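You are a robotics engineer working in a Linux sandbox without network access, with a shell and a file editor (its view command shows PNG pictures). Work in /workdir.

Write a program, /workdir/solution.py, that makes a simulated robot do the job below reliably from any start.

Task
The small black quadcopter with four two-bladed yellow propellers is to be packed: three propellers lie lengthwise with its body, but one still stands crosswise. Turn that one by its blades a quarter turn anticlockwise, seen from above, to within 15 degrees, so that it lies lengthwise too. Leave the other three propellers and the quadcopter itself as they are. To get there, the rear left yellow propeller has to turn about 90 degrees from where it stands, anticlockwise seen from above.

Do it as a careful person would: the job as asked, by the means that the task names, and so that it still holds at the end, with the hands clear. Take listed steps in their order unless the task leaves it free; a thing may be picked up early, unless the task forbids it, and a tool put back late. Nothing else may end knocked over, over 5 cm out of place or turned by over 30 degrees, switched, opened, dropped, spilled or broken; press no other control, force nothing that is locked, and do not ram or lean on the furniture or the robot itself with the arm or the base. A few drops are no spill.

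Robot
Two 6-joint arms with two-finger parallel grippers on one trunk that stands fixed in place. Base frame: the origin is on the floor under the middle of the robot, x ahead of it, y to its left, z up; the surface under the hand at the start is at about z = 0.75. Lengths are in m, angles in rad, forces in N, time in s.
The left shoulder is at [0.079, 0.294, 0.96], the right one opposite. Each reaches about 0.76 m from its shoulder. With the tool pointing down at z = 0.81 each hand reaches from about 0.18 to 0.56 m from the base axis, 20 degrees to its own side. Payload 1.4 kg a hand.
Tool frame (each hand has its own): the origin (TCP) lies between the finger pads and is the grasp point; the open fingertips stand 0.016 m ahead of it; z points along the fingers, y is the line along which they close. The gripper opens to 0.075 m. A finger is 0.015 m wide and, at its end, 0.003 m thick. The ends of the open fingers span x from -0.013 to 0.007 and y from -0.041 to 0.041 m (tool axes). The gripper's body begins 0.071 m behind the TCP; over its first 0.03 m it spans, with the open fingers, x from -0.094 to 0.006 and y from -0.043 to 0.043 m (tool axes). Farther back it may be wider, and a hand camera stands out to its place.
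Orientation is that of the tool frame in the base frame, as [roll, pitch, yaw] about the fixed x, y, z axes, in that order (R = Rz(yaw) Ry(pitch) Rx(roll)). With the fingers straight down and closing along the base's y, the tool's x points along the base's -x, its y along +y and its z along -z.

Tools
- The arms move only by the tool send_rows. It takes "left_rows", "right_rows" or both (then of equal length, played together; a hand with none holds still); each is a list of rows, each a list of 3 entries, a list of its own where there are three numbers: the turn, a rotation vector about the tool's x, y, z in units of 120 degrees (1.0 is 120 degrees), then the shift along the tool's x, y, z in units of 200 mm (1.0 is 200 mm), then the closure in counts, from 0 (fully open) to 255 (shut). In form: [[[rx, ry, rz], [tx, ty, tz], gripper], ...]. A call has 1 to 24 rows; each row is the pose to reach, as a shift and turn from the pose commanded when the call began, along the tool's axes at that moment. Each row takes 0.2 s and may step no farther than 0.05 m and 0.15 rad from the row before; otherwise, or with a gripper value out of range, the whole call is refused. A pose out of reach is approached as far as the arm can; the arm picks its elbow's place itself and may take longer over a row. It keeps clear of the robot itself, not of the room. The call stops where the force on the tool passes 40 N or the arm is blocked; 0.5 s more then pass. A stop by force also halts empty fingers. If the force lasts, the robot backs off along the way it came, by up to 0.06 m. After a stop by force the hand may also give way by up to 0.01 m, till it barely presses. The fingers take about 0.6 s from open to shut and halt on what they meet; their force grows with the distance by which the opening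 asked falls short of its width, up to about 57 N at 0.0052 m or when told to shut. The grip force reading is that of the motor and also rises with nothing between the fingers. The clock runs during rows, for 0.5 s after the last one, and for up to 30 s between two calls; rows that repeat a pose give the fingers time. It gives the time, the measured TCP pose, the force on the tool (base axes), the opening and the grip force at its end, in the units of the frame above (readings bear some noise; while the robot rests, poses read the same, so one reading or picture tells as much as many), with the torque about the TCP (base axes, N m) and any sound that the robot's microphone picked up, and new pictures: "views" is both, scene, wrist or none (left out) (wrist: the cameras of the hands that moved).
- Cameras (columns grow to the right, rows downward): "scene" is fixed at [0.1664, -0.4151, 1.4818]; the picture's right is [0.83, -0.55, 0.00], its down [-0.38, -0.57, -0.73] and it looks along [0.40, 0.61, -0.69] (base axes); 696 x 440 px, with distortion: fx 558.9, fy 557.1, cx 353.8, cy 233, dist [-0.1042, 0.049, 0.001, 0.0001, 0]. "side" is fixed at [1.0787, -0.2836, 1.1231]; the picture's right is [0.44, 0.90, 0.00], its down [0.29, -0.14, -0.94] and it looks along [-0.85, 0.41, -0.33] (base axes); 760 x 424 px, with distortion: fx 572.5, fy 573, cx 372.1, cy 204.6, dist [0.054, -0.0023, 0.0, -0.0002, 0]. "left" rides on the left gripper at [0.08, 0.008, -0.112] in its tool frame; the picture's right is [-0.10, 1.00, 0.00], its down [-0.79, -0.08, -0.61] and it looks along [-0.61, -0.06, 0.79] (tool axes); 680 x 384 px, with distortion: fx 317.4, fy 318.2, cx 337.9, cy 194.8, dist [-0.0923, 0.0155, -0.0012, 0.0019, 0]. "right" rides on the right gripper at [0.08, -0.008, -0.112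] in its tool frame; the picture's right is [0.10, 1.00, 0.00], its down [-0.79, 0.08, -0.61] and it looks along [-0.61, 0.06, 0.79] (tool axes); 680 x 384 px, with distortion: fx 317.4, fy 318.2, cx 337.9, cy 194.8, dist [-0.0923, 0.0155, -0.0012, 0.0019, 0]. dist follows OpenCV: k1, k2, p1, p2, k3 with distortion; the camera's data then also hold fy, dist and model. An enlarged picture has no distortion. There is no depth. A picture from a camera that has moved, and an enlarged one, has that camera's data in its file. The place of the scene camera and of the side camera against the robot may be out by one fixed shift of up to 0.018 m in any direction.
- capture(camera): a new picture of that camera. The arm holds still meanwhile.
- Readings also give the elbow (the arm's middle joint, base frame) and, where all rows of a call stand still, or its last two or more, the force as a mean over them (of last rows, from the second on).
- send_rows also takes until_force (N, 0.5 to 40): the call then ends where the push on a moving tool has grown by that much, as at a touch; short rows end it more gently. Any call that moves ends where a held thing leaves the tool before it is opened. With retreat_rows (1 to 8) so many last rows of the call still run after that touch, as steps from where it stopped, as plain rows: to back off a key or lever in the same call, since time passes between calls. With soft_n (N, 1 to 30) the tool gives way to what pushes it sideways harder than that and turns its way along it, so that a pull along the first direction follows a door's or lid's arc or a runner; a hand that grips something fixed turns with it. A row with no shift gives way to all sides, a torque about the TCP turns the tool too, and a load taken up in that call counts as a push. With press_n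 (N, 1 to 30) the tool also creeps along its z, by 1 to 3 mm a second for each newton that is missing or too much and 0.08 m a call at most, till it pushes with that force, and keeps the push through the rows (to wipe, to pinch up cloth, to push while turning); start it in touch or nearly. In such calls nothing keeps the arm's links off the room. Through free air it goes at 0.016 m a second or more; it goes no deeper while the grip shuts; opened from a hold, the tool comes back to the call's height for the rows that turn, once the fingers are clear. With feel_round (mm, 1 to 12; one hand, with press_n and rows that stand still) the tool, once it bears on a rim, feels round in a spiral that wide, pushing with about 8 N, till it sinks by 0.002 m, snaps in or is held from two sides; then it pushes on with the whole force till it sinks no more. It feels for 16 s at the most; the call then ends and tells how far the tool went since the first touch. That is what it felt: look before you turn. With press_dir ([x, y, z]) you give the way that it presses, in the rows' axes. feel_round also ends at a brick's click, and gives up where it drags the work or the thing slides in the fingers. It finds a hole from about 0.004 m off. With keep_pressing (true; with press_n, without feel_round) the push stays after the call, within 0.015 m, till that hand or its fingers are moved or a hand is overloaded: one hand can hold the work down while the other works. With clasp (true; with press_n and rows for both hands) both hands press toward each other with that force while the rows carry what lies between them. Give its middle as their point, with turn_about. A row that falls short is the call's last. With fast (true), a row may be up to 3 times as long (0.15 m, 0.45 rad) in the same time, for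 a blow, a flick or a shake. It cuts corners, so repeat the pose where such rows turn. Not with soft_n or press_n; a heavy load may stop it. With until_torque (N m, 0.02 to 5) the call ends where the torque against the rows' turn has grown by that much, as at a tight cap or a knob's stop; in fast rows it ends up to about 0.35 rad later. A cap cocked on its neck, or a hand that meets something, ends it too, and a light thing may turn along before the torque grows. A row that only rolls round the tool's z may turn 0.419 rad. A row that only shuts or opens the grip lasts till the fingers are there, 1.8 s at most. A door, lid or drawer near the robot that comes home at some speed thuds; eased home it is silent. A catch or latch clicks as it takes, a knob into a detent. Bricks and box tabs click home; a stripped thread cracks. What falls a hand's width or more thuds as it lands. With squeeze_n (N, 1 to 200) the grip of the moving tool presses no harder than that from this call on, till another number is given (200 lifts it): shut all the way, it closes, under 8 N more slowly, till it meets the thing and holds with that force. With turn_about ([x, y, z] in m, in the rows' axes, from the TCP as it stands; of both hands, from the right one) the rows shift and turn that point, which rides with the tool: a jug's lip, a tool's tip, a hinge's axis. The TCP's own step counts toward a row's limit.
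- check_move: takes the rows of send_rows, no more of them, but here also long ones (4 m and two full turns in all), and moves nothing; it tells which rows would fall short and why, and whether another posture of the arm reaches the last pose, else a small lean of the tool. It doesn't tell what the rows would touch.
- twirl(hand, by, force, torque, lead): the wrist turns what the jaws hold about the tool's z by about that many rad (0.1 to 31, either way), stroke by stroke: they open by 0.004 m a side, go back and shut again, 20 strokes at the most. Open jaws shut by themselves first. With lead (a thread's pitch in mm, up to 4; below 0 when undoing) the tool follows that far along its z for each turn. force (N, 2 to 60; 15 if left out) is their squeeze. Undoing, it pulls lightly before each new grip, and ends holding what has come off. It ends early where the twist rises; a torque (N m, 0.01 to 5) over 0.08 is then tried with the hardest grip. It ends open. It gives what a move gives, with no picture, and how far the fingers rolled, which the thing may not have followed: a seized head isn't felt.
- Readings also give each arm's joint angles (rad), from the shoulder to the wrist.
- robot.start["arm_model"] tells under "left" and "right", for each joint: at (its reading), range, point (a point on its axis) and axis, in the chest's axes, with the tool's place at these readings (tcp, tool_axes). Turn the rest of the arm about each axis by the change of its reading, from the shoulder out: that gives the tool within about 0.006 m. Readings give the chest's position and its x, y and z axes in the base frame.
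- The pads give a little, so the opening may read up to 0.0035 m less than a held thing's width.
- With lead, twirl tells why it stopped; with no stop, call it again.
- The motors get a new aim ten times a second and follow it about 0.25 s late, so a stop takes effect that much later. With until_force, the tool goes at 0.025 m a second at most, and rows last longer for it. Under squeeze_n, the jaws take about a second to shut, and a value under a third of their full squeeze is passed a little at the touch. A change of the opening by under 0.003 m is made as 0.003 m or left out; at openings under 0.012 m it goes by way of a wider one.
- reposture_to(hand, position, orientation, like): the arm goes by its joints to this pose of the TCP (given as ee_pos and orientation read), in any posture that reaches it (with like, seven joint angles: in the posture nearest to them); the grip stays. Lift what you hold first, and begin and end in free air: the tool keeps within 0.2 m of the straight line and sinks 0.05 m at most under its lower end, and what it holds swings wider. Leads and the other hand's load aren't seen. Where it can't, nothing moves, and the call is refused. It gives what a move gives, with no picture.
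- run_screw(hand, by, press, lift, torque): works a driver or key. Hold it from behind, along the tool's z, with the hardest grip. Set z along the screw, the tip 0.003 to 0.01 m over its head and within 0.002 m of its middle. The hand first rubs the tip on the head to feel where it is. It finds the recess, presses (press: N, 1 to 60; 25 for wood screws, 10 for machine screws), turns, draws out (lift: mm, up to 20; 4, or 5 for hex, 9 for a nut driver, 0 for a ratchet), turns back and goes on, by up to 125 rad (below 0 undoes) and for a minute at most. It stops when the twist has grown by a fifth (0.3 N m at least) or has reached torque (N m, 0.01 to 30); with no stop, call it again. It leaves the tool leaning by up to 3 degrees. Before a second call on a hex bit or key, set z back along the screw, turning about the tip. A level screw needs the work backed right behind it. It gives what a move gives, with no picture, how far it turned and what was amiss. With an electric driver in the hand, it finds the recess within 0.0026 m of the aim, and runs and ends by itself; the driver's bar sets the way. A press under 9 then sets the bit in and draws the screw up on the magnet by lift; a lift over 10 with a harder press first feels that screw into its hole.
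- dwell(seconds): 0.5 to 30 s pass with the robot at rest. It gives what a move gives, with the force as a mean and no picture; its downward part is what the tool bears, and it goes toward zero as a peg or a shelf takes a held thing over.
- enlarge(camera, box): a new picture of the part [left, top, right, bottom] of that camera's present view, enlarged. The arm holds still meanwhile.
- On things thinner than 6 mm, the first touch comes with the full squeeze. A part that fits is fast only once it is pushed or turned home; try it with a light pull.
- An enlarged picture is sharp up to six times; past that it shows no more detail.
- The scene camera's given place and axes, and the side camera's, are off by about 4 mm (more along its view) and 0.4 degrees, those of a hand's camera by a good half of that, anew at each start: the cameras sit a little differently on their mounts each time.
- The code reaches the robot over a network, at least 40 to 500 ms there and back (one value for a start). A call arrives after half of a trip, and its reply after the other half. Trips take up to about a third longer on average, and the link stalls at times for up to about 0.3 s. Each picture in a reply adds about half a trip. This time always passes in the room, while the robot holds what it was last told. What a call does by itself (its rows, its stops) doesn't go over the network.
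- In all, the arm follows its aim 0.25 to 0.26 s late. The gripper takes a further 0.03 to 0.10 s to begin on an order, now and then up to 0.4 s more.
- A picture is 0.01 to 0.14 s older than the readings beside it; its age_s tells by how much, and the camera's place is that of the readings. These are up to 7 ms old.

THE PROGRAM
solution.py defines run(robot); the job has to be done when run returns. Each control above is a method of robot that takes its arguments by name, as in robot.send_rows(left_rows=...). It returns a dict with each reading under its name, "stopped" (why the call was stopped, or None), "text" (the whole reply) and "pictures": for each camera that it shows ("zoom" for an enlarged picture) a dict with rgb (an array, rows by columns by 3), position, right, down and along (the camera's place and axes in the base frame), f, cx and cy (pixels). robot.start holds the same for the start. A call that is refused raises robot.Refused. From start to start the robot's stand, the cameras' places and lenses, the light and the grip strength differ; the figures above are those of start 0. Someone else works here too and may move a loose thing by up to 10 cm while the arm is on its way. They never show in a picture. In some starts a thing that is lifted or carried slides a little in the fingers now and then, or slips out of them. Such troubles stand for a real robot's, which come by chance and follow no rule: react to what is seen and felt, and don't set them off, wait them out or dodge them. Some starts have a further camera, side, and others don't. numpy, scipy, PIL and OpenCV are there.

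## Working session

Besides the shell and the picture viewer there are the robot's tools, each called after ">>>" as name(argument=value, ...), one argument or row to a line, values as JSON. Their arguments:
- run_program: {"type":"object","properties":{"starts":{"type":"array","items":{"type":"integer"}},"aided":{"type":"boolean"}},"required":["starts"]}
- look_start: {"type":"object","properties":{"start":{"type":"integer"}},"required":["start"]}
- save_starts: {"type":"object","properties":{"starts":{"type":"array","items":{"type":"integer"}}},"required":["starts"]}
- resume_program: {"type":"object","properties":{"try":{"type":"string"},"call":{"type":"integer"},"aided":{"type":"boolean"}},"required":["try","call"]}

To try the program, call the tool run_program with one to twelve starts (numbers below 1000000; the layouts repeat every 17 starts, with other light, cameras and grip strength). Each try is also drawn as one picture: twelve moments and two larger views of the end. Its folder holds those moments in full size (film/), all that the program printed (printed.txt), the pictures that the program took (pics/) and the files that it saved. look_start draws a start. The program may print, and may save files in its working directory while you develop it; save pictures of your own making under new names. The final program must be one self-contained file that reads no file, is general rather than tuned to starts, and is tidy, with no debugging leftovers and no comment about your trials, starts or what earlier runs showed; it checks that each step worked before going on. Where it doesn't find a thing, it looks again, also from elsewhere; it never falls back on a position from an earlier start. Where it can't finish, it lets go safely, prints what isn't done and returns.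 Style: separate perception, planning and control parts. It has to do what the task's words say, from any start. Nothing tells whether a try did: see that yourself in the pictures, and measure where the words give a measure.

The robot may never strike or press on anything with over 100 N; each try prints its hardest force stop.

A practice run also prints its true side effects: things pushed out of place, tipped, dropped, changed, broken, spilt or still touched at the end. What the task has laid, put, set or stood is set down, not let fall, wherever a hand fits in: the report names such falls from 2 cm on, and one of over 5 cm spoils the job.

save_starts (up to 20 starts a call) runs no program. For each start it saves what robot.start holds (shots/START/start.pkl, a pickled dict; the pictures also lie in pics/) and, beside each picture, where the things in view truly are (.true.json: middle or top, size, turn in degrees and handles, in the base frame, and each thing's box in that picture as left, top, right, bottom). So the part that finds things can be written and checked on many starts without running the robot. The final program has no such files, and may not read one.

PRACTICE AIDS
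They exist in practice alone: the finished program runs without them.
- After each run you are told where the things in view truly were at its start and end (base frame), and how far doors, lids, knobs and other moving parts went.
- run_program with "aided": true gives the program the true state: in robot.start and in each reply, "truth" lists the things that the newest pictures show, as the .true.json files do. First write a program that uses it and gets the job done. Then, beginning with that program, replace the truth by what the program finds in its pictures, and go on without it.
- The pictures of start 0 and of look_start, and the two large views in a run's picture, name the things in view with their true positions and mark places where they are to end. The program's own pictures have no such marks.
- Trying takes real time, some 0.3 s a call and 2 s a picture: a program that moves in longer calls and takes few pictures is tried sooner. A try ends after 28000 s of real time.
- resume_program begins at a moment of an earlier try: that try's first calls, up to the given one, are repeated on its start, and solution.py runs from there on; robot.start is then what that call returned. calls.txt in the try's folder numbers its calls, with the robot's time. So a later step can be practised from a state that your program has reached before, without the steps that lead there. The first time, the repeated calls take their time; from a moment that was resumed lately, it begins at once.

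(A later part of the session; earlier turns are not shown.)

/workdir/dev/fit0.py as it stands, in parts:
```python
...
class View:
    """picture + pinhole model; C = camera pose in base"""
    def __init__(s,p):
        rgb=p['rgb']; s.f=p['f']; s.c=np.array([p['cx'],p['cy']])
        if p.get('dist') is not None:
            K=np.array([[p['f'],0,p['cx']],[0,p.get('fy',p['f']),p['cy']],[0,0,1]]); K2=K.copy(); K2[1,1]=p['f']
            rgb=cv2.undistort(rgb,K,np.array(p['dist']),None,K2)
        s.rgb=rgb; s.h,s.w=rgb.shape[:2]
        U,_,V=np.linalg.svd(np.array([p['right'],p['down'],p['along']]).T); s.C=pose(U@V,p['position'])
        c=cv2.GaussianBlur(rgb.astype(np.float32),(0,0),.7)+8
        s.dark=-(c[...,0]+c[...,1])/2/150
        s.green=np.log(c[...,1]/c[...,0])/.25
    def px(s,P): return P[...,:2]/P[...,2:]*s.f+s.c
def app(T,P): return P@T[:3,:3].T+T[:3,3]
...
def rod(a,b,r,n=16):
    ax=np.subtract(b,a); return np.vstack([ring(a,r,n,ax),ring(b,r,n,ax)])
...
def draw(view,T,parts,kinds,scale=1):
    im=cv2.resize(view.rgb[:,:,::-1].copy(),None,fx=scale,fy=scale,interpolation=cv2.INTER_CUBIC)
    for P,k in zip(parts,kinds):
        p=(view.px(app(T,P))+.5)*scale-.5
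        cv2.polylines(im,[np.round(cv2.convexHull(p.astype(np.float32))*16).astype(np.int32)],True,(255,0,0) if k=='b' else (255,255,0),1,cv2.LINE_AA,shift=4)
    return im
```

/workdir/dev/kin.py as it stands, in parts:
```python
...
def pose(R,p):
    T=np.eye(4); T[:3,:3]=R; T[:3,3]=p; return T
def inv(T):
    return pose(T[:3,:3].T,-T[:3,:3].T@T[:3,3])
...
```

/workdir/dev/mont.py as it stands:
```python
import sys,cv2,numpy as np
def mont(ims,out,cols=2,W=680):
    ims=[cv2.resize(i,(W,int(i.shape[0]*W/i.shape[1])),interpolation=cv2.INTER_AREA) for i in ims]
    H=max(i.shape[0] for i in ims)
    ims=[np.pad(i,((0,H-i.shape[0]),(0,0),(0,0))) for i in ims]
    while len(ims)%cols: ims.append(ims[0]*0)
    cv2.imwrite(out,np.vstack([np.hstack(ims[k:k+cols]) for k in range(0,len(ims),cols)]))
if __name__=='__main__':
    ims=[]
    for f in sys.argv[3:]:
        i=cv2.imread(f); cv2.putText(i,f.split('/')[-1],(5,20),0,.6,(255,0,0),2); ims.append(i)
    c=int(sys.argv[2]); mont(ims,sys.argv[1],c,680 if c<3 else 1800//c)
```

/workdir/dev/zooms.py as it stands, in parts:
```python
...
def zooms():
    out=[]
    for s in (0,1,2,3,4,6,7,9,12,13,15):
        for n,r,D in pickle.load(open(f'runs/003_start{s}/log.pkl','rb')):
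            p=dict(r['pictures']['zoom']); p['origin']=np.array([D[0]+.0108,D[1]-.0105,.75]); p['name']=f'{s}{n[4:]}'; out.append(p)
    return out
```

View /tmp/m0.png

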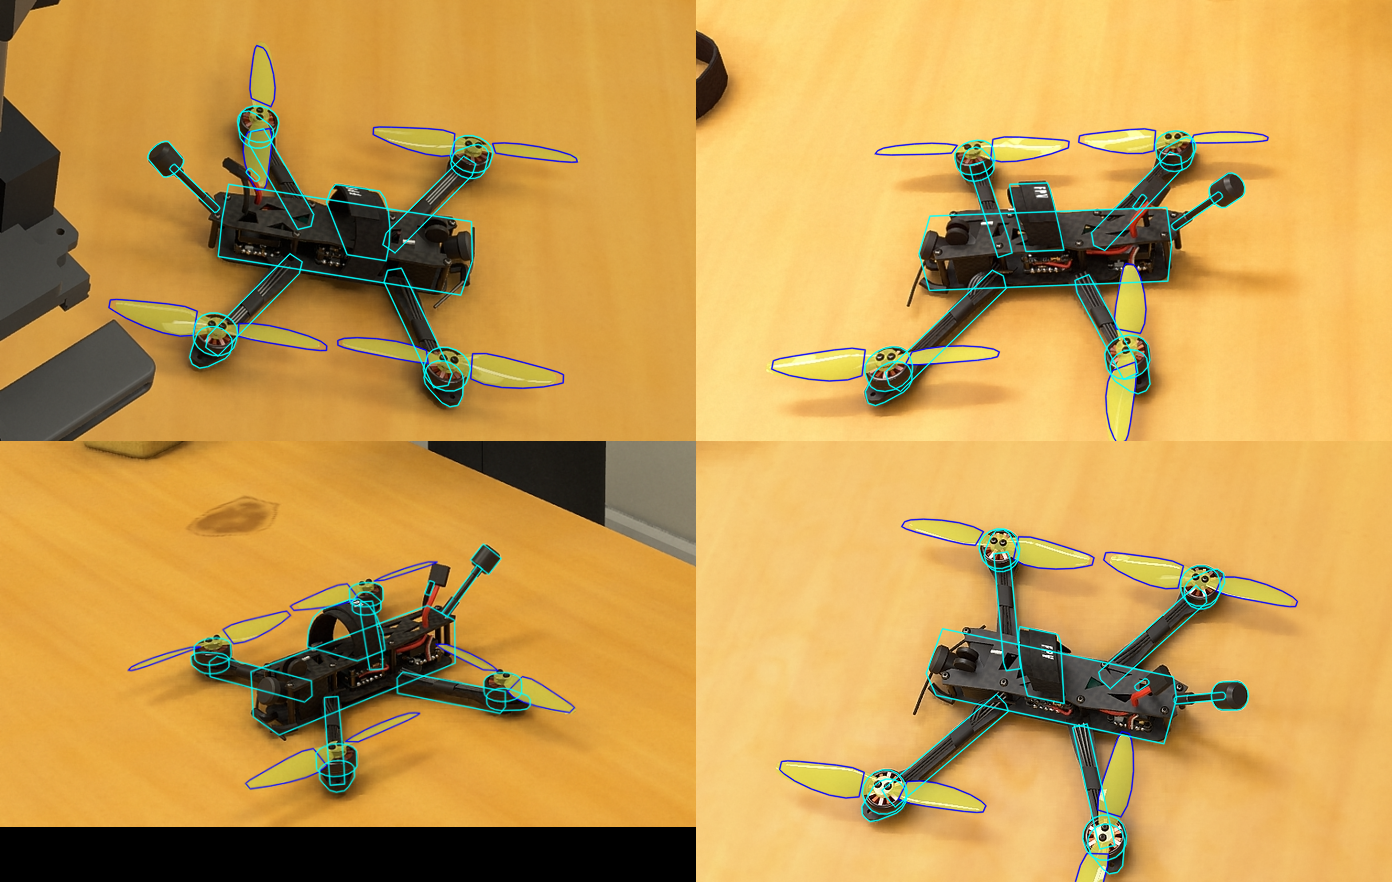

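```bash
cd /workdir; cat > /tmp/d.py <<'E'
import sys; sys.path.insert(0,'dev')
from fit0 import *; from zooms import *; from mont import mont
np.set_printoptions(precision=4,suppress=True,linewidth=170)
Z=zooms(); M,Ts=pickle.load(open('dev/model.pkl','rb'))
obs={0:(232,166),2:(452,190),7:(438,134),10:(462,236)}
V={i:View(Z[i]) for i in obs}
r=least_squares(lambda P:np.concatenate([V[i].px(app(Ts[i],P))-obs[i] for i in obs]),[-.05,0,.05]); print(r.x,r.fun)
ims=[]
for s in range(17):
    st=pickle.load(open(f'shots/{s}/start.pkl','rb'))
    p=st['pictures']['left']; T=pose(Rot.from_euler('xyz',st['left_orientation']).as_matrix(),st['left_ee_pos'])
    X=inv(T)@View(p).C
    print(s,X[:3,3],X[:3,2],X[:3,0],p['f'],p['cx'],p['cy'],p['rgb'].shape,p['dist'][:2],st['arm_model']['left']['point'][0])
    ims+= [st['pictures'][h]['rgb'][:,:,::-1] for h in ('right',)]
mont(ims[:12],'/tmp/m0.png',3,520)
E
python3 /tmp/d.py
```

```text
[-0.0555 -0.0041  0.0546] [12.0649  8.2979  0.2348 -8.6033 29.1644  7.2325 -4.7994 -9.7929]
0 [ 0.0794  0.0074 -0.1117] [-0.6093 -0.0597  0.7907] [-0.0976  0.9952 -0.    ] 317.4 337.9 194.8 (384, 680, 3) [-0.0923  0.0155] [0.06, 0.3, -0.0409]
1 [ 0.0798  0.0081 -0.1118] [-0.6096 -0.0584  0.7905] [-0.0972  0.9953 -0.0015] 317.4 337.9 194.8 (384, 680, 3) [-0.0923  0.0155] [0.06, 0.3, -0.0409]
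2 [ 0.0793  0.0076 -0.1113] [-0.6097 -0.0592  0.7904] [-0.0968  0.9953 -0.0001] 317.4 337.9 194.8 (384, 680, 3) [-0.0923  0.0155] [0.06, 0.3, -0.0409]
3 [ 0.0789  0.0078 -0.1115] [-0.6088 -0.0589  0.7911] [-0.0959  0.9954  0.0003] 317.4 337.9 194.8 (384, 680, 3) [-0.0923  0.0155] [0.06, 0.3, -0.0409]
4 [ 0.0799  0.0077 -0.1111] [-0.6097 -0.061   0.7903] [-0.0993  0.9951  0.0001] 317.4 337.9 194.8 (384, 680, 3) [-0.0923  0.0155] [0.06, 0.3, -0.0409]
5 [ 0.0791  0.0081 -0.1113] [-0.6099 -0.0596  0.7902] [-0.0981  0.9952 -0.0007] 317.4 337.9 194.8 (384, 680, 3) [-0.0923  0.0155] [0.06, 0.3, -0.0409]
6 [ 0.0794  0.008  -0.1118] [-0.6088 -0.0594  0.7911] [-0.0976  0.9952 -0.0004] 317.4 337.9 194.8 (384, 680, 3) [-0.0923  0.0155] [0.06, 0.3, -0.0409]
7 [ 0.0791  0.0079 -0.1114] [-0.6091 -0.0594  0.7908] [-0.0972  0.9953 -0.0001] 317.4 337.9 194.8 (384, 680, 3) [-0.0923  0.0155] [0.06, 0.3, -0.0409]
8 [ 0.0789  0.0078 -0.1114] [-0.6076 -0.0595  0.792 ] [-0.0975  0.9952 -0.0001] 317.4 337.9 194.8 (384, 680, 3) [-0.0923  0.0155] [0.06, 0.3, -0.0409]
9 [ 0.0797  0.0081 -0.1116] [-0.608  -0.0604  0.7916] [-0.0978  0.9952  0.0008] 317.4 337.9 194.8 (384, 680, 3) [-0.0923  0.0155] [0.06, 0.3, -0.0409]
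10 [ 0.0794  0.008  -0.1117] [-0.6087 -0.0605  0.7911] [-0.0985  0.9951  0.0003] 317.4 337.9 194.8 (384, 680, 3) [-0.0923  0.0155] [0.06, 0.3, -0.0409]
11 [ 0.0792  0.0074 -0.1116] [-0.6103 -0.0613  0.7898] [-0.0992  0.9951  0.0006] 317.4 337.9 194.8 (384, 680, 3) [-0.0923  0.0155] [0.06, 0.3, -0.0409]
12 [ 0.0794  0.008  -0.1114] [-0.6094 -0.0596  0.7906] [-0.0973  0.9953  0.0001] 317.4 337.9 194.8 (384, 680, 3) [-0.0923  0.0155] [0.06, 0.3, -0.0409]
13 [ 0.08    0.0079 -0.1115] [-0.6094 -0.0592  0.7907] [-0.0982  0.9952 -0.0012] 317.4 337.9 194.8 (384, 680, 3) [-0.0923  0.0155] [0.06, 0.3, -0.0409]
14 [ 0.0798  0.0077 -0.1111] [-0.6094 -0.0579  0.7907] [-0.0965  0.9953 -0.0015] 317.4 337.9 194.8 (384, 680, 3) [-0.0923  0.0155] [0.06, 0.3, -0.0409]
15 [ 0.0792  0.0082 -0.1113] [-0.6084 -0.0602  0.7913] [-0.0974  0.9952  0.0008] 317.4 337.9 194.8 (384, 680, 3) [-0.0923  0.0155] [0.06, 0.3, -0.0409]
16 [ 0.0798  0.0072 -0.1115] [-0.6096 -0.0613  0.7903] [-0.0982  0.9952  0.0014] 317.4 337.9 194.8 (384, 680, 3) [-0.0923  0.0155] [0.06, 0.3, -0.0409]
```

View /tmp/m0.png

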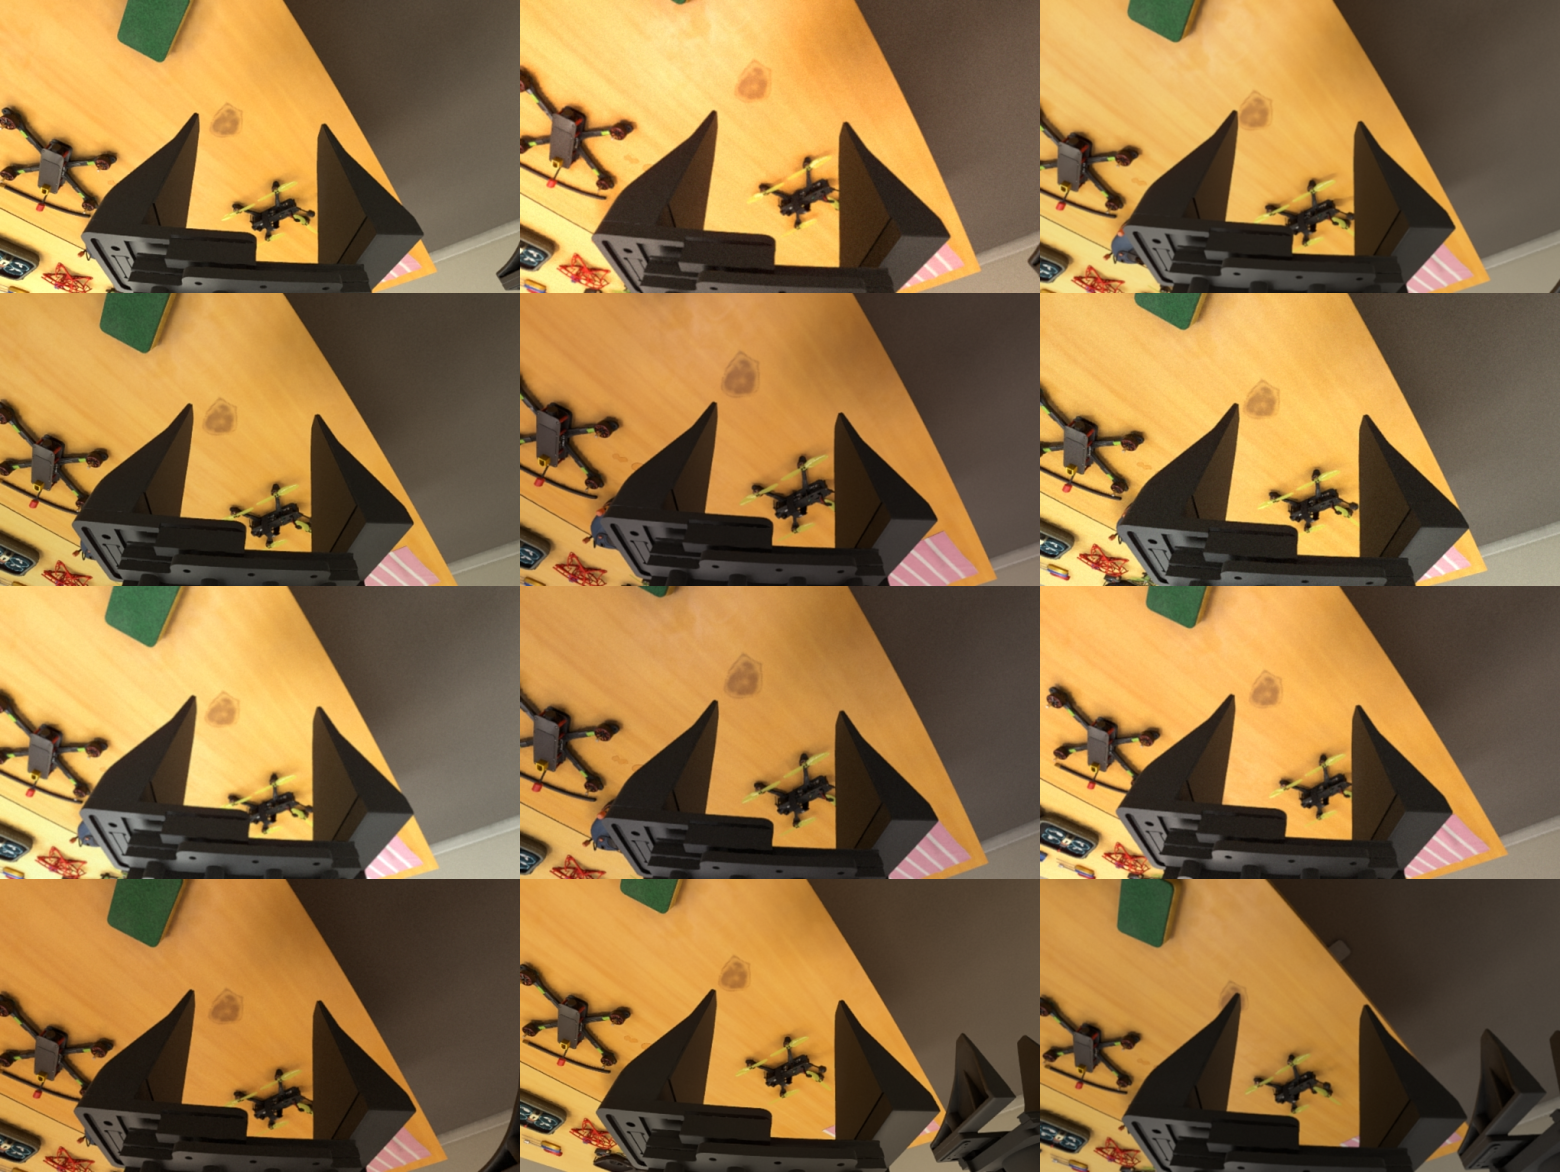

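```bash
cd /workdir; cat > /tmp/d.py <<'E'
import sys; sys.path.insert(0,'dev')
from fit0 import *; from zooms import *; from mont import mont
np.set_printoptions(precision=4,suppress=True,linewidth=170)
Z=zooms(); M,Ts=pickle.load(open('dev/model.pkl','rb'))
obs={0:(232,166),2:(452,190),7:(478,146),10:(462,236)}
V={i:View(Z[i]) for i in obs}
r=least_squares(lambda P:np.concatenate([V[i].px(app(Ts[i],P))-obs[i] for i in obs]),[-.05,0,.05]); print(r.x,r.fun)
# finger outer edge from open (many starts) and closed pictures
def edge(v,rows,side,lo,hi):
    out=[]
    for r in rows:
        p=-v.dark[r,lo:hi]; 
        if side>0: p=p[::-1]
        thr=(np.median(p[:5])+.25)/2
        i=np.argmax(p<thr)
        if i<3 or p[0]<.7: out.append(np.nan); continue
        x=i-1+(p[i-1]-thr)/(p[i-1]-p[i]); out.append(lo+x if side<0 else hi-1-x)
    return np.array(out)
L=pickle.load(open('runs/002_start0/log.pkl','rb'))
d={}
for n,r,c in L: d.setdefault(n,[]).append(r)
ims=[]
for n,h in (('d','left'),('rb','right')):
    v=View(d[n][0]['pictures'][h]); im=cv2.resize(v.rgb[130:384,150:540,::-1],None,fx=2,fy=2,interpolation=cv2.INTER_CUBIC); ims.append(im)
def sect(z,x0,x1,y): return np.array([[x,s*y,z] for x in (x0,x1) for s in (-1,1)])
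S=[(.016,-.006,.003,.003),(-.014,-.022,.004,.0075),(-.04,-.05,.005,.02),(-.06,-.092,.005,.024)]
parts=[np.vstack([sect(*a),sect(*b)]) for a,b in zip(S,S[1:])]+[np.vstack([sect(-.06,-.094,.006,.05),sect(-.085,-.094,.006,.05)]),rod([-.044,0,-.08],[-.044,0,-.16],.03),rod([.08,.008,-.112],[.08+.015,.008,-.112-.02],.014)]
for (n,k,cam) in (('e',0,'zoom_side'),('h',1,'zoom_side'),('e',0,'zoom_scene')):
    r=d[n][0]; T=pose(Rot.from_euler('xyz',r['left_orientation']).as_matrix(),r['left_ee_pos'])
    v=View(d[cam][k+(cam=='zoom_scene')]['pictures']['zoom']); ims.append(draw(v,inv(v.C)@T,parts,'d'*9))
for n,h in (('d','left'),):
    r=d[n][0]; T=pose(Rot.from_euler('xyz',r['left_orientation']).as_matrix(),r['left_ee_pos'])
    v=View(d[n][0]['pictures'][h]); ims.append(draw(v,inv(v.C)@T,parts[:4],'d'*9))
mont(ims,'/tmp/m0.png',2,760)
E
python3 /tmp/d.py
```

```text
[-0.0587  0.0007  0.0535] [ 5.8397  1.3702  6.1535 -0.1395 -0.1071 -1.5316 -0.7582  1.686 ]
```

View /tmp/m0.png

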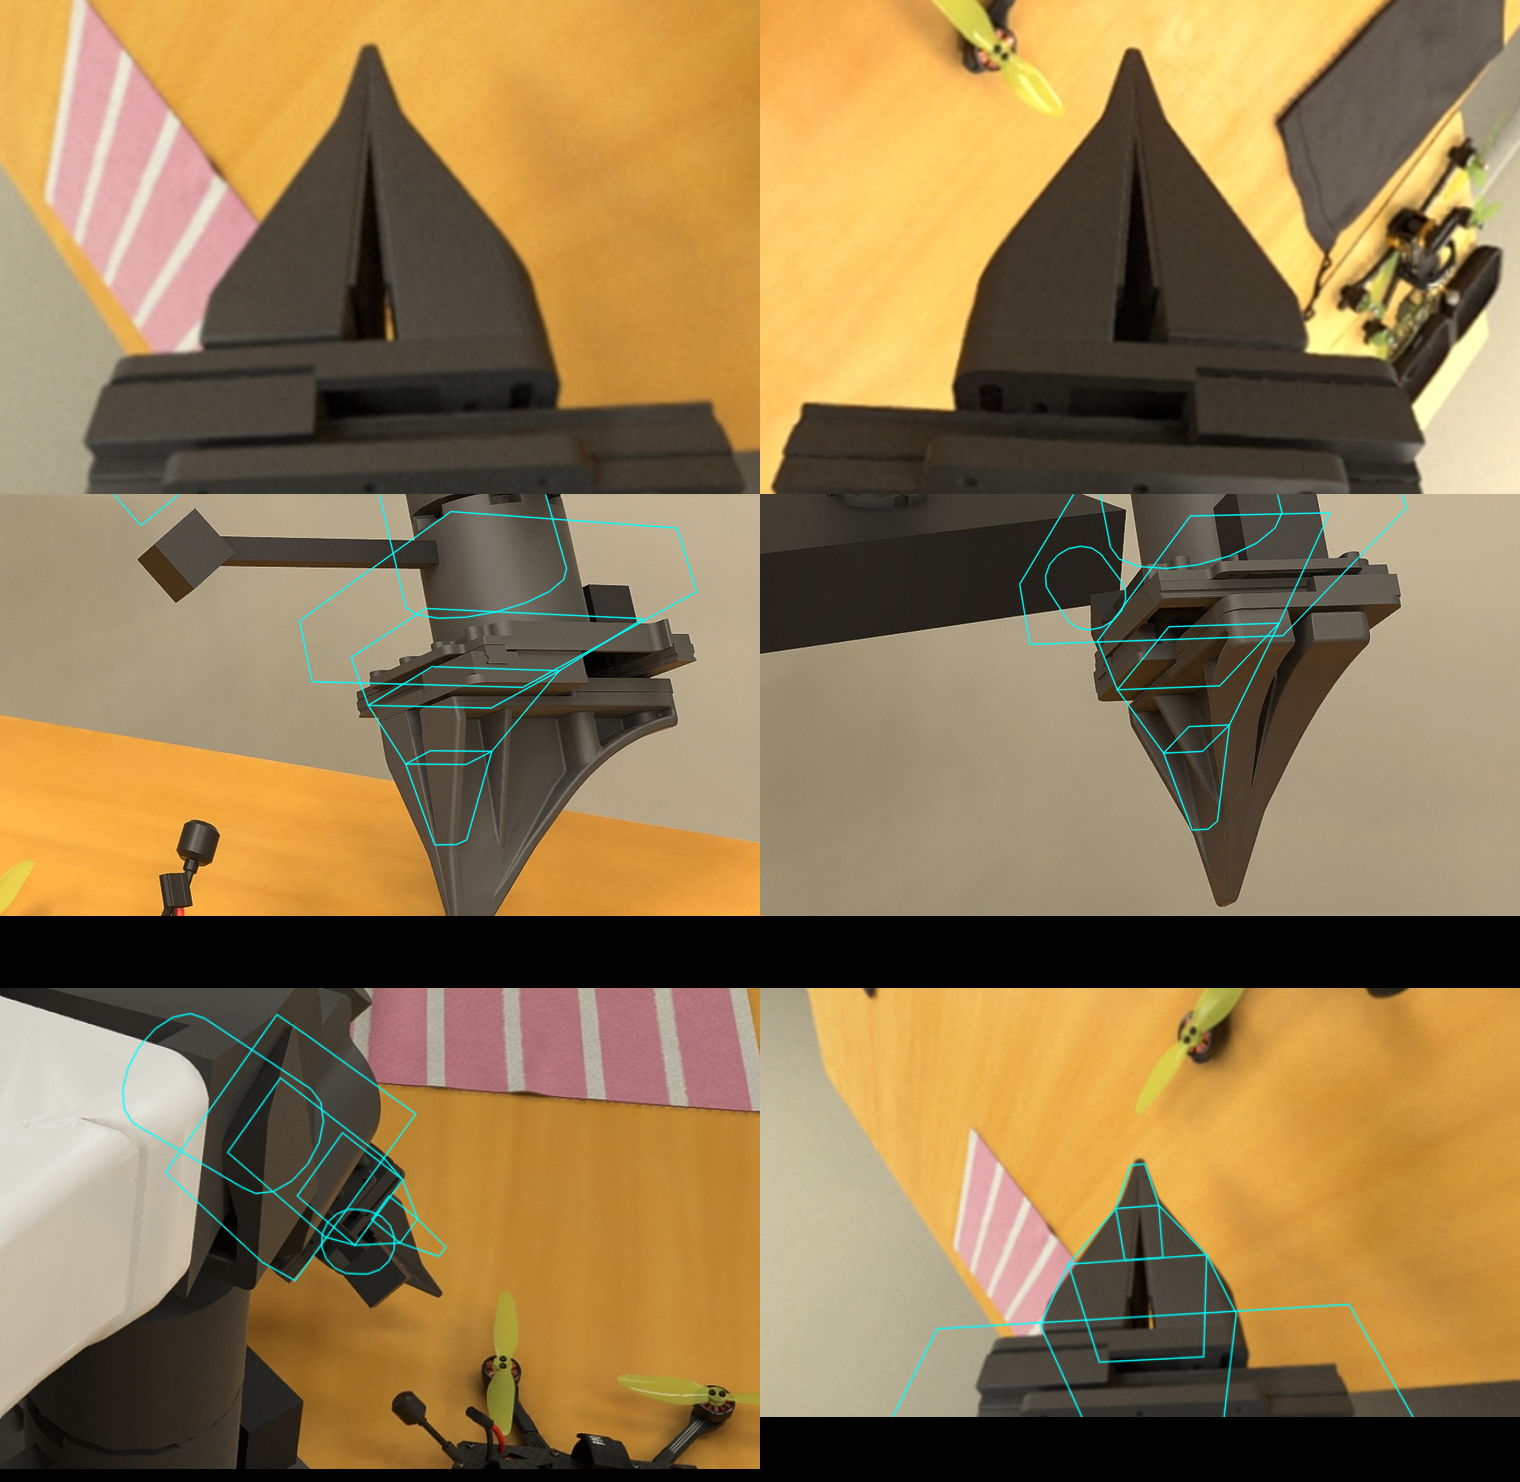

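```bash
cd /workdir; cat > dev/p0_head.py <<'E'
"""Turn the quadcopter's crosswise propeller a quarter turn anticlockwise.

The shut fingertips sweep the outer blade round its motor in short strokes.  The arm's readings are
too coarse for that, so after every stroke a shape model of the quadcopter is fitted to the hand
camera's picture; this gives the fingertip's true place and the propeller's angle.

Frames: poses are 4x4 matrices.  The quadcopter's frame lies on the table midway between the four
motors, x to its nose, y to its left, z up.  Propeller angles count anticlockwise from that x.
"""
from dataclasses import dataclass

import cv2
import numpy as np
from scipy.spatial.transform import Rotation

MM = 1e-3
DEG = np.pi / 180
TABLE_Z = 0.75


# ----------------------------------------------------------------------------------- geometry

def pose(rotation, position):
    matrix = np.eye(4)
    matrix[:3, :3], matrix[:3, 3] = rotation, position
    return matrix


def inverse(matrix):
    return pose(matrix[:3, :3].T, -matrix[:3, :3].T @ matrix[:3, 3])


def apply(matrix, points):
    return np.asarray(points) @ matrix[:3, :3].T + matrix[:3, 3]


def turn(vector):
    return Rotation.from_rotvec(vector).as_matrix()


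def turn_z(angle):
    return turn([0, 0, angle])


def turn_vector(rotation):
    return Rotation.from_matrix(rotation).as_rotvec()


def shifted(matrix, shift):
    return pose(matrix[:3, :3], matrix[:3, 3] + shift)


def heading(matrix):
    return np.arctan2(matrix[1, 0], matrix[0, 0])


def wrap(angle, period=2 * np.pi):
    return (angle + period / 2) % period - period / 2


def rod(start, end, radius, sides=16):
    axis = np.subtract(end, start) / np.linalg.norm(np.subtract(end, start))
    u = np.cross(axis, [0, 1, 0])
    u /= np.linalg.norm(u)
    angles = np.arange(sides)[:, None] * 2 * np.pi / sides
    ring = radius * (np.cos(angles) * u + np.sin(angles) * np.cross(axis, u))
    return np.vstack([ring + start, ring + end])


def box(xs, ys, zs):
    return np.array([[x, y, z] for x in xs for y in ys for z in zs], float)


def beam(start, end, half_width, zs):
    along = np.subtract(end, start)
    across = np.array([-along[1], along[0]]) * half_width / np.hypot(*along)
    return np.array([[*(p + s * across), z] for p in (start, end) for s in (-1, 1) for z in zs])


# ------------------------------------------------- shapes (corners of convex parts, given in mm)

HUBS = MM * np.array([[-48.2, 68.5, 0], [-59.5, -70.2, 0], [47.1, -68.2, 0], [60.5, 69.8, 0]])
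REAR_LEFT = 0
PITCH_SENSE = (1, -1, 1, -1)
BLADE = MM * np.array([
    [10, 4.9, 22.7], [16, 5.8, 23.3], [24, 5.6, 23.1], [33, 4.9, 22.6], [42, 4.2, 22.0],
    [48, 3.4, 21.8], [50.8, 2.6, 21.7], [50.8, -1.1, 20.5], [48, -2.7, 20.7], [42, -4.9, 20.0],
    [33, -7.0, 19.1], [24, -7.9, 18.3], [16, -7.6, 17.9], [10, -5.9, 18.1]])


def frame_parts():
    """The quadcopter's black parts."""
    arm_roots = [(-19.9, 15.1), (-24.1, -12.7), (23.4, -10.2), (22.1, 10.1)]
    toes = [(-5.2, 8.6), (-5.1, -8.9), (3.2, -8.9), (4.8, 7.8)]
    parts = []
    for hub, root, toe in zip(HUBS[:, :2] / MM, arm_roots, toes):
        parts.append(rod([*hub, 11.4], [*hub, 17.6], 10.1))
        parts.append(beam(root, hub, 3.6, (0.6, 9.8)))
        parts.append(np.vstack([rod([*hub, 5.3], [*hub, 8.9], 8.7),
                                rod([*(hub + toe), 5.3], [*(hub + toe), 8.9], 5.1, 8)]))
    body = box((-61.1, 56.8), (-12.6, 12.0), (1.3, 28.0))
    strap = np.array([[x - 5.5 * np.cos(a), 15.6 * np.cos(a) - 3.8, 26.2 + 26.7 * np.sin(a)]
                      for x in (-7.3, 11.1) for a in np.linspace(0, np.pi, 9)])
    plug = rod([-54.5, 2, 49.5], [-61, 0, 56.5], 3.8, 8)
    lead = rod([-46, 5, 28], [-54.5, 2, 49.5], 2.5, 8)
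    mast = rod([-65.4, -2.5, 24.6], [-89.7, -0.1, 47.7], 1.8, 8)
    antenna = rod([-89.7, -0.1, 47.7], [-97.4, 1.7, 55.9], 6.6)
    return [MM * part for part in parts + [body, strap, plug, lead, mast, antenna]]


def blade_parts(angles):
    """The eight blades, two for each propeller in the order of HUBS."""
    return [(BLADE * [1, sense, 1]) @ turn_z(angle + half).T + hub
            for hub, sense, angle in zip(HUBS, PITCH_SENSE, angles) for half in (0, np.pi)]


FRAME = frame_parts()

E
cat > dev/p1_hand.py <<'E'
FINGER_SECTIONS = MM * np.array([  # z, x from, x to, thickness of one finger; tool frame
    [17, -6, 3, 2.5], [-14, -22, 4, 7.5], [-40, -50, 5, 20], [-62, -92, 5, 25]])
FINGERTIP = MM * np.array([-1.5, 0, 16])


def hand_parts(opening):
    """The fingers, and last their carriage, in the tool frame."""
    parts = []
    for side in (-1, 1):
        cuts = [box((x0, x1), (side * opening / 2, side * (opening / 2 + thick)), (z,))
                for z, x0, x1, thick in FINGER_SECTIONS]
        parts += [np.vstack(pair) for pair in zip(cuts, cuts[1:])]
    return parts + [MM * box((-94, 6), (-46, 46), (-92, -66))]


E
cat > dev/p2_percep.py <<'E'
# --------------------------------------------------------------------------------- perception

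class Picture:
    """An undistorted picture with maps of how dark and how blade-coloured each pixel is."""

    def __init__(self, shot, tool=None, opening=0.0):
        rgb = shot["rgb"]
        self.focal, self.centre = shot["f"], np.array([shot["cx"], shot["cy"]])
        self.height, self.width = rgb.shape[:2]
        if shot.get("dist") is not None:
            lens, ideal = (np.array([[self.focal, 0, shot["cx"]], [0, fy, shot["cy"]], [0, 0, 1]])
                           for fy in (shot.get("fy", self.focal), self.focal))
            maps = cv2.initUndistortRectifyMap(lens, np.array(shot["dist"], float), None, ideal,
                                               (self.width, self.height), cv2.CV_32FC1)
            rgb = cv2.remap(rgb, *maps, cv2.INTER_LINEAR, borderMode=cv2.BORDER_REPLICATE)
        self.rgb = rgb
        axes = np.array([shot["right"], shot["down"], shot["along"]]).T
        self.camera = pose(Rotation.from_matrix(axes).as_matrix(), shot["position"])
        colour = cv2.GaussianBlur(rgb.astype(np.float32), (0, 0), 0.7) + 8
        light = (colour[..., 0] + colour[..., 1]) / 2
        self.dark = 1 - light / float(np.percentile(light, 85))
        self.green = 4 * np.log(colour[..., 1] / colour[..., 0])
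        self.tool = tool
        self.hidden = np.zeros(rgb.shape[:2], np.uint8)
        if tool is not None:
            for part in hand_parts(opening):
                self.hidden |= self.fill(self.project(apply(inverse(self.camera) @ tool, part)))
            self.hidden = cv2.dilate(self.hidden, np.ones((17, 17), np.uint8))

    def project(self, points):
        """Pixels of points that are given in the camera's frame."""
        return points[..., :2] / np.maximum(points[..., 2:], 0.01) * self.focal + self.centre

    def fill(self, pixels):
        mask = np.zeros((self.height, self.width), np.uint8)
        hull = cv2.convexHull(np.clip(pixels, -4000, 4000).astype(np.float32))
        return cv2.fillConvexPoly(mask, np.round(hull * 16).astype(np.int32), 1, shift=4)

    def lookup(self, layer, pixels):
        """A layer's values at the pixels, and whether the camera has a free view there."""
        x, y = np.moveaxis(np.round(pixels).astype(int), -1, 0)
        inside = (x >= 3) & (x < self.width - 3) & (y >= 3) & (y < self.height - 3)
        x, y = np.clip(x, 0, self.width - 1), np.clip(y, 0, self.height - 1)
        return layer[y, x], inside & (self.hidden[y, x] == 0)

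    def edges(self, layer, pixels, normals, reach):
        """Offsets along the normals to where the layer falls most, and how clear each edge is."""
        steps = np.arange(-reach - 2, reach + 2.1, 0.5)
        grid = (pixels[:, None] + normals[:, None] * steps[None, :, None]).astype(np.float32)
        profile = cv2.remap(layer, grid[..., 0], grid[..., 1], cv2.INTER_LINEAR,
                            borderMode=cv2.BORDER_REPLICATE)
        fall, steps = profile[:, :-4] - profile[:, 4:], steps[2:-2]
        best = np.clip((fall * np.exp(-0.5 * (steps / reach) ** 2)).argmax(1), 1, len(steps) - 2)
        before, peak, after = (fall[np.arange(len(best)), best + k] for k in (-1, 0, 1))
        nudge = 0.5 * (before - after) / np.minimum(before - 2 * peak + after, -1e-6)
        return steps[best] + 0.5 * np.clip(nudge, -1, 1), np.clip((peak - 0.06) / 0.15, 0, 1)

    def normal_gradient(self, points, normals):
        """How far each pixel moves along its normal when its point moves in the camera's frame."""
        depth = points[:, 2:]
        inward = -(normals * points[:, :2]).sum(1, keepdims=True) / depth
        return np.hstack([normals, inward]) * self.focal / depth


@dataclass
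class Sighting:
    """The quadcopter as one picture shows it."""
    place: np.ndarray           # its pose in the base frame, by that camera's reading
    angles: np.ndarray          # of the four propellers
    frame_match: float = 0.0    # share of the black outline in view that lies on an edge
    blade_match: tuple = (0.0,) * 4
    blade_seen: tuple = (0,) * 4     # outline points of each propeller that lie on an edge
    frame_seen: int = 0


def outline(picture, to_camera, angles, spacing=4):
    """Points on the model's outline against the table: 3D points, pixel normals, part numbers."""
    parts = blade_parts(angles) + FRAME
    corners = [picture.project(apply(to_camera, part)) for part in parts]
    cover = np.zeros((picture.height, picture.width), np.int32)
    for number, pixels in enumerate(corners):
        cover[picture.fill(pixels) > 0] |= 1 << number
    found = []
    for number, (part, pixels) in enumerate(zip(parts, corners)):
        first = cv2.convexHull(pixels.astype(np.float32), returnPoints=False)[:, 0]
        second = np.roll(first, -1)
        side = pixels[second] - pixels[first]
        length = np.linalg.norm(side, axis=1) + 1e-9
        run = np.r_[0, np.cumsum(length)]
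        at = np.arange(spacing / 2, min(run[-1], 3000), spacing)
        k = np.searchsorted(run, at) - 1
        share = ((at - run[k]) / length[k])[:, None]
        points = part[first[k]] * (1 - share) + part[second[k]] * share
        normals = side[k, ::-1] * [1, -1] / length[k, None]
        keep = np.ones(len(at), bool)
        for offset in (-2, 2, 4):
            others, free = picture.lookup(cover, pixels[first[k]] + side[k] * share + offset * normals)
            others = others & ~(1 << number)
            if offset < 0 and number >= 8:
                others &= 0xFF
            keep &= free & (others == 0)
        found.append((points[keep], normals[keep], np.full(keep.sum(), number)))
    return [np.concatenate(column) for column in zip(*found)]


def outline_errors(picture, to_camera, angles, reach):
    """The outline with each point's offset to the edge found for it, and that edge's weight."""
    points, normals, numbers = outline(picture, to_camera, angles)
    pixels = picture.project(apply(to_camera, points))
    offsets, weights = np.zeros((2, len(points)))
    for layer, chosen in ((picture.green, numbers < 8), (picture.dark, numbers >= 8)):
        if chosen.any():
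            offsets[chosen], weights[chosen] = picture.edges(layer, pixels[chosen], normals[chosen], reach)
    return points, normals, numbers, offsets, weights


def fit_quadcopter(picture, guess, turn_spread, shift_spread, reaches):
    """Fit pose and propeller angles to the picture's edges, within the spreads of the guess."""
    start = inverse(picture.camera) @ guess.place
    to_camera, angles = start, np.array(guess.angles, float)
    stiffness = np.diag(1 / np.repeat([turn_spread, shift_spread, 10 * DEG], (3, 3, 4)) ** 2)
    for reach in reaches:
        points, normals, numbers, offsets, weights = outline_errors(picture, to_camera, angles, reach)
        gradient = picture.normal_gradient(apply(to_camera, points), normals) @ to_camera[:3, :3]
        spin = [np.cross(points - hub, gradient)[:, 2] * (numbers // 2 == k) for k, hub in enumerate(HUBS)]
        jacobian = np.column_stack([np.cross(points, gradient), gradient, *spin])
        scale = max(1.0, reach / 3)
        weighted = jacobian.T * weights / (1 + (offsets / scale) ** 2) / (2 * scale) ** 2
        drift = inverse(start) @ to_camera
        strayed = np.r_[turn_vector(drift[:3, :3]), drift[:3, 3], np.zeros(4)]
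        step = np.linalg.solve(weighted @ jacobian + stiffness, weighted @ offsets - stiffness @ strayed)
        to_camera = to_camera @ pose(turn(step[:3]), step[3:6])
        angles += step[6:]
    _, _, numbers, offsets, weights = outline_errors(picture, to_camera, angles, 4)
    good = weights * (np.abs(offsets) < 2)
    groups = [numbers // 2 == k for k in range(4)] + [numbers >= 8]
    seen = [int(good[group].sum()) for group in groups]
    match = [count / max(group.sum(), 1) for count, group in zip(seen, groups)]
    return Sighting(picture.camera @ to_camera, angles, match[4], tuple(match[:4]), tuple(seen[:4]), seen[4])


E
cat > dev/dbg.py <<'E'
import pickle,sys,glob,json,time
sys.path.insert(0,'/workdir/dev')
from mont import mont
def load(*names):
    g={'__name__':'m'}
    import types; m=types.ModuleType('m'); sys.modules['m']=m
    exec(compile(''.join(open('/workdir/dev/'+n).read() for n in names),'m','exec'),m.__dict__); return m
import numpy as np,cv2
np.set_printoptions(precision=1,suppress=True,linewidth=190)
def overlay(m,pic,s,txt=''):
    im=pic.rgb[:,:,::-1].copy()
    cs,_=cv2.findContours(pic.hidden,cv2.RETR_EXTERNAL,cv2.CHAIN_APPROX_NONE); cv2.drawContours(im,cs,-1,(0,0,255),1)
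    if s is not None:
        T=m.inverse(pic.camera)@s.place
        P,N,K=m.outline(pic,T,s.angles)
        for q,k in zip(pic.project(m.apply(T,P)),K): cv2.circle(im,tuple(int(v) for v in np.round(q*16)),14,(255,0,0) if k<8 else (255,255,0),-1,cv2.LINE_AA,4)
    cv2.putText(im,txt,(5,im.shape[0]-10),0,.6,(255,255,255),2); return im
def toolpose(m,r,h): return m.pose(m.Rotation.from_euler('xyz',r[h+'_orientation']).as_matrix(),r[h+'_ee_pos'])
E
cat > /tmp/e.py <<'E'
exec(open('/workdir/dev/dbg.py').read())
m=load('p0_head.py','p1_hand.py','p2_percep.py')
D=m.pose(m.turn_z(-np.pi/4),[.6788,-.0405,.75]); ang=np.radians([93,-2,0,1])
L=pickle.load(open('runs/002_start0/log.pkl','rb')); ims=[]
for n,r,c in L:
    if c is None: continue
    h='right' if n[0]=='r' else 'left'
    pic=m.Picture(r['pictures'][h],toolpose(m,r,h),0)
    best=None;t=time.time()
    for dz in (0,.015,.03):
      for dx in (-.015,0,.015):
        s=m.fit_quadcopter(pic,m.Sighting(m.shifted(D,[dx,0,dz]),ang),.06,.02,[20,16,12,9,6,4,3,3])
        if best is None or s.frame_seen+sum(s.blade_seen)>best.frame_seen+sum(best.blade_seen): best=s
    s=best; E=s.place@m.inverse(D); tip=m.apply(pic.tool,m.FINGERTIP)
    print(n,'tip true-read',(m.apply(m.inverse(E),tip)-tip)*1000,'rot',np.degrees(m.turn_vector(E[:3,:3].T)),np.degrees(s.angles),round(s.frame_match,2),np.array(s.blade_match),s.blade_seen,s.frame_seen,round(time.time()-t,1))
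    ims.append(overlay(m,pic,s,n))
mont(ims[:12],'/tmp/m0.png',3,600)
E
python3 /tmp/e.py
```

```text
a tip true-read [-20.7   5.1 -48.2] rot [-1.2 -1.5  0.5] [89.9 -0.6  3.1  1. ] 0.07 [0.  0.4 0.4 0. ] (0, 10, 6, 0) 10 1.0
b tip true-read [ -0.7  14.6 -28.6] rot [-0.9  3.4  0.4] [94.1 -2.   0.   1. ] 0.66 [1. 0. 0. 0.] (30, 0, 0, 0) 19 0.7
c tip true-read [  2.9  10.3 -18.1] rot [ 1.9  5.4 -0.3] [93.1 -2.   0.   0.3] 0.7 [1. 0. 0. 1.] (34, 0, 0, 21) 64 0.8
d tip true-read [  1.5   7.1 -24.1] rot [-0.1  3.7  0. ] [93.3 -2.   0.   1. ] 0.63 [0.9 0.  0.  0. ] (39, 0, 0, 0) 22 0.7
e tip true-read [ 11.3   7.8 -33.8] rot [-1.   1.5  0.3] [92.5 -2.   0.   1. ] 0.42 [0.9 0.  0.  0. ] (42, 0, 0, 0) 17 0.7
f tip true-read [  3.3   8.6 -20. ] rot [ 2.   6.  -0.3] [93.4 -2.   0.   0.6] 0.6 [1. 0. 0. 1.] (40, 0, 0, 25) 75 0.8
g tip true-read [  6.2   7.4 -19.7] rot [3.  6.1 0.3] [93.6  6.   0.   1.2] 0.41 [1.  0.9 0.  1. ] (24, 8, 0, 48) 109 0.9
h tip true-read [ -3.2   9.5 -18.6] rot [ 1.6  4.7 -0.4] [93.  -2.8  0.3  1. ] 0.48 [0.7 0.9 0.6 0.7] (27, 26, 17, 8) 112 1.0
i tip true-read [  3.1   7.5 -26.3] rot [ 1.1  5.1 -0.5] [92.9 -2.  -4.1  1.3] 0.64 [1.  0.  0.8 0.9] (28, 0, 11, 19) 61 1.0
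j tip true-read [  1.7   5.7 -23.3] rot [ 2.   4.4 -0.3] [92.4 -2.  -0.7  1.5] 0.59 [0.9 0.  0.9 0.9] (38, 0, 27, 23) 78 1.0
ra tip true-read [-3.1 -0.   1.7] rot [ 0.4 -0.8  2.2] [89.9 -1.7 -0.2  2.6] 0.75 [1. 1. 1. 0.] (10, 40, 30, 0) 103 1.0
rb tip true-read [-5.6  0.2 -0.6] rot [-1.4 -1.3  2.6] [93.  -1.6 -0.2  1.5] 0.54 [0.  0.9 0.9 0.9] (0, 51, 37, 34) 108 0.9
rc tip true-read [-4.7  0.8  1.3] rot [-0.1 -0.4  2.9] [93.  -2.  -0.1  0.8] 0.53 [0.  0.9 0.9 0.9] (0, 73, 27, 35) 114 0.9
rd tip true-read [-3.3 -2.   1.3] rot [1.2 0.1 2.9] [93.  -2.1 -0.  -0.2] 0.51 [0.  0.9 0.9 0.9] (0, 79, 27, 29) 110 0.9
```

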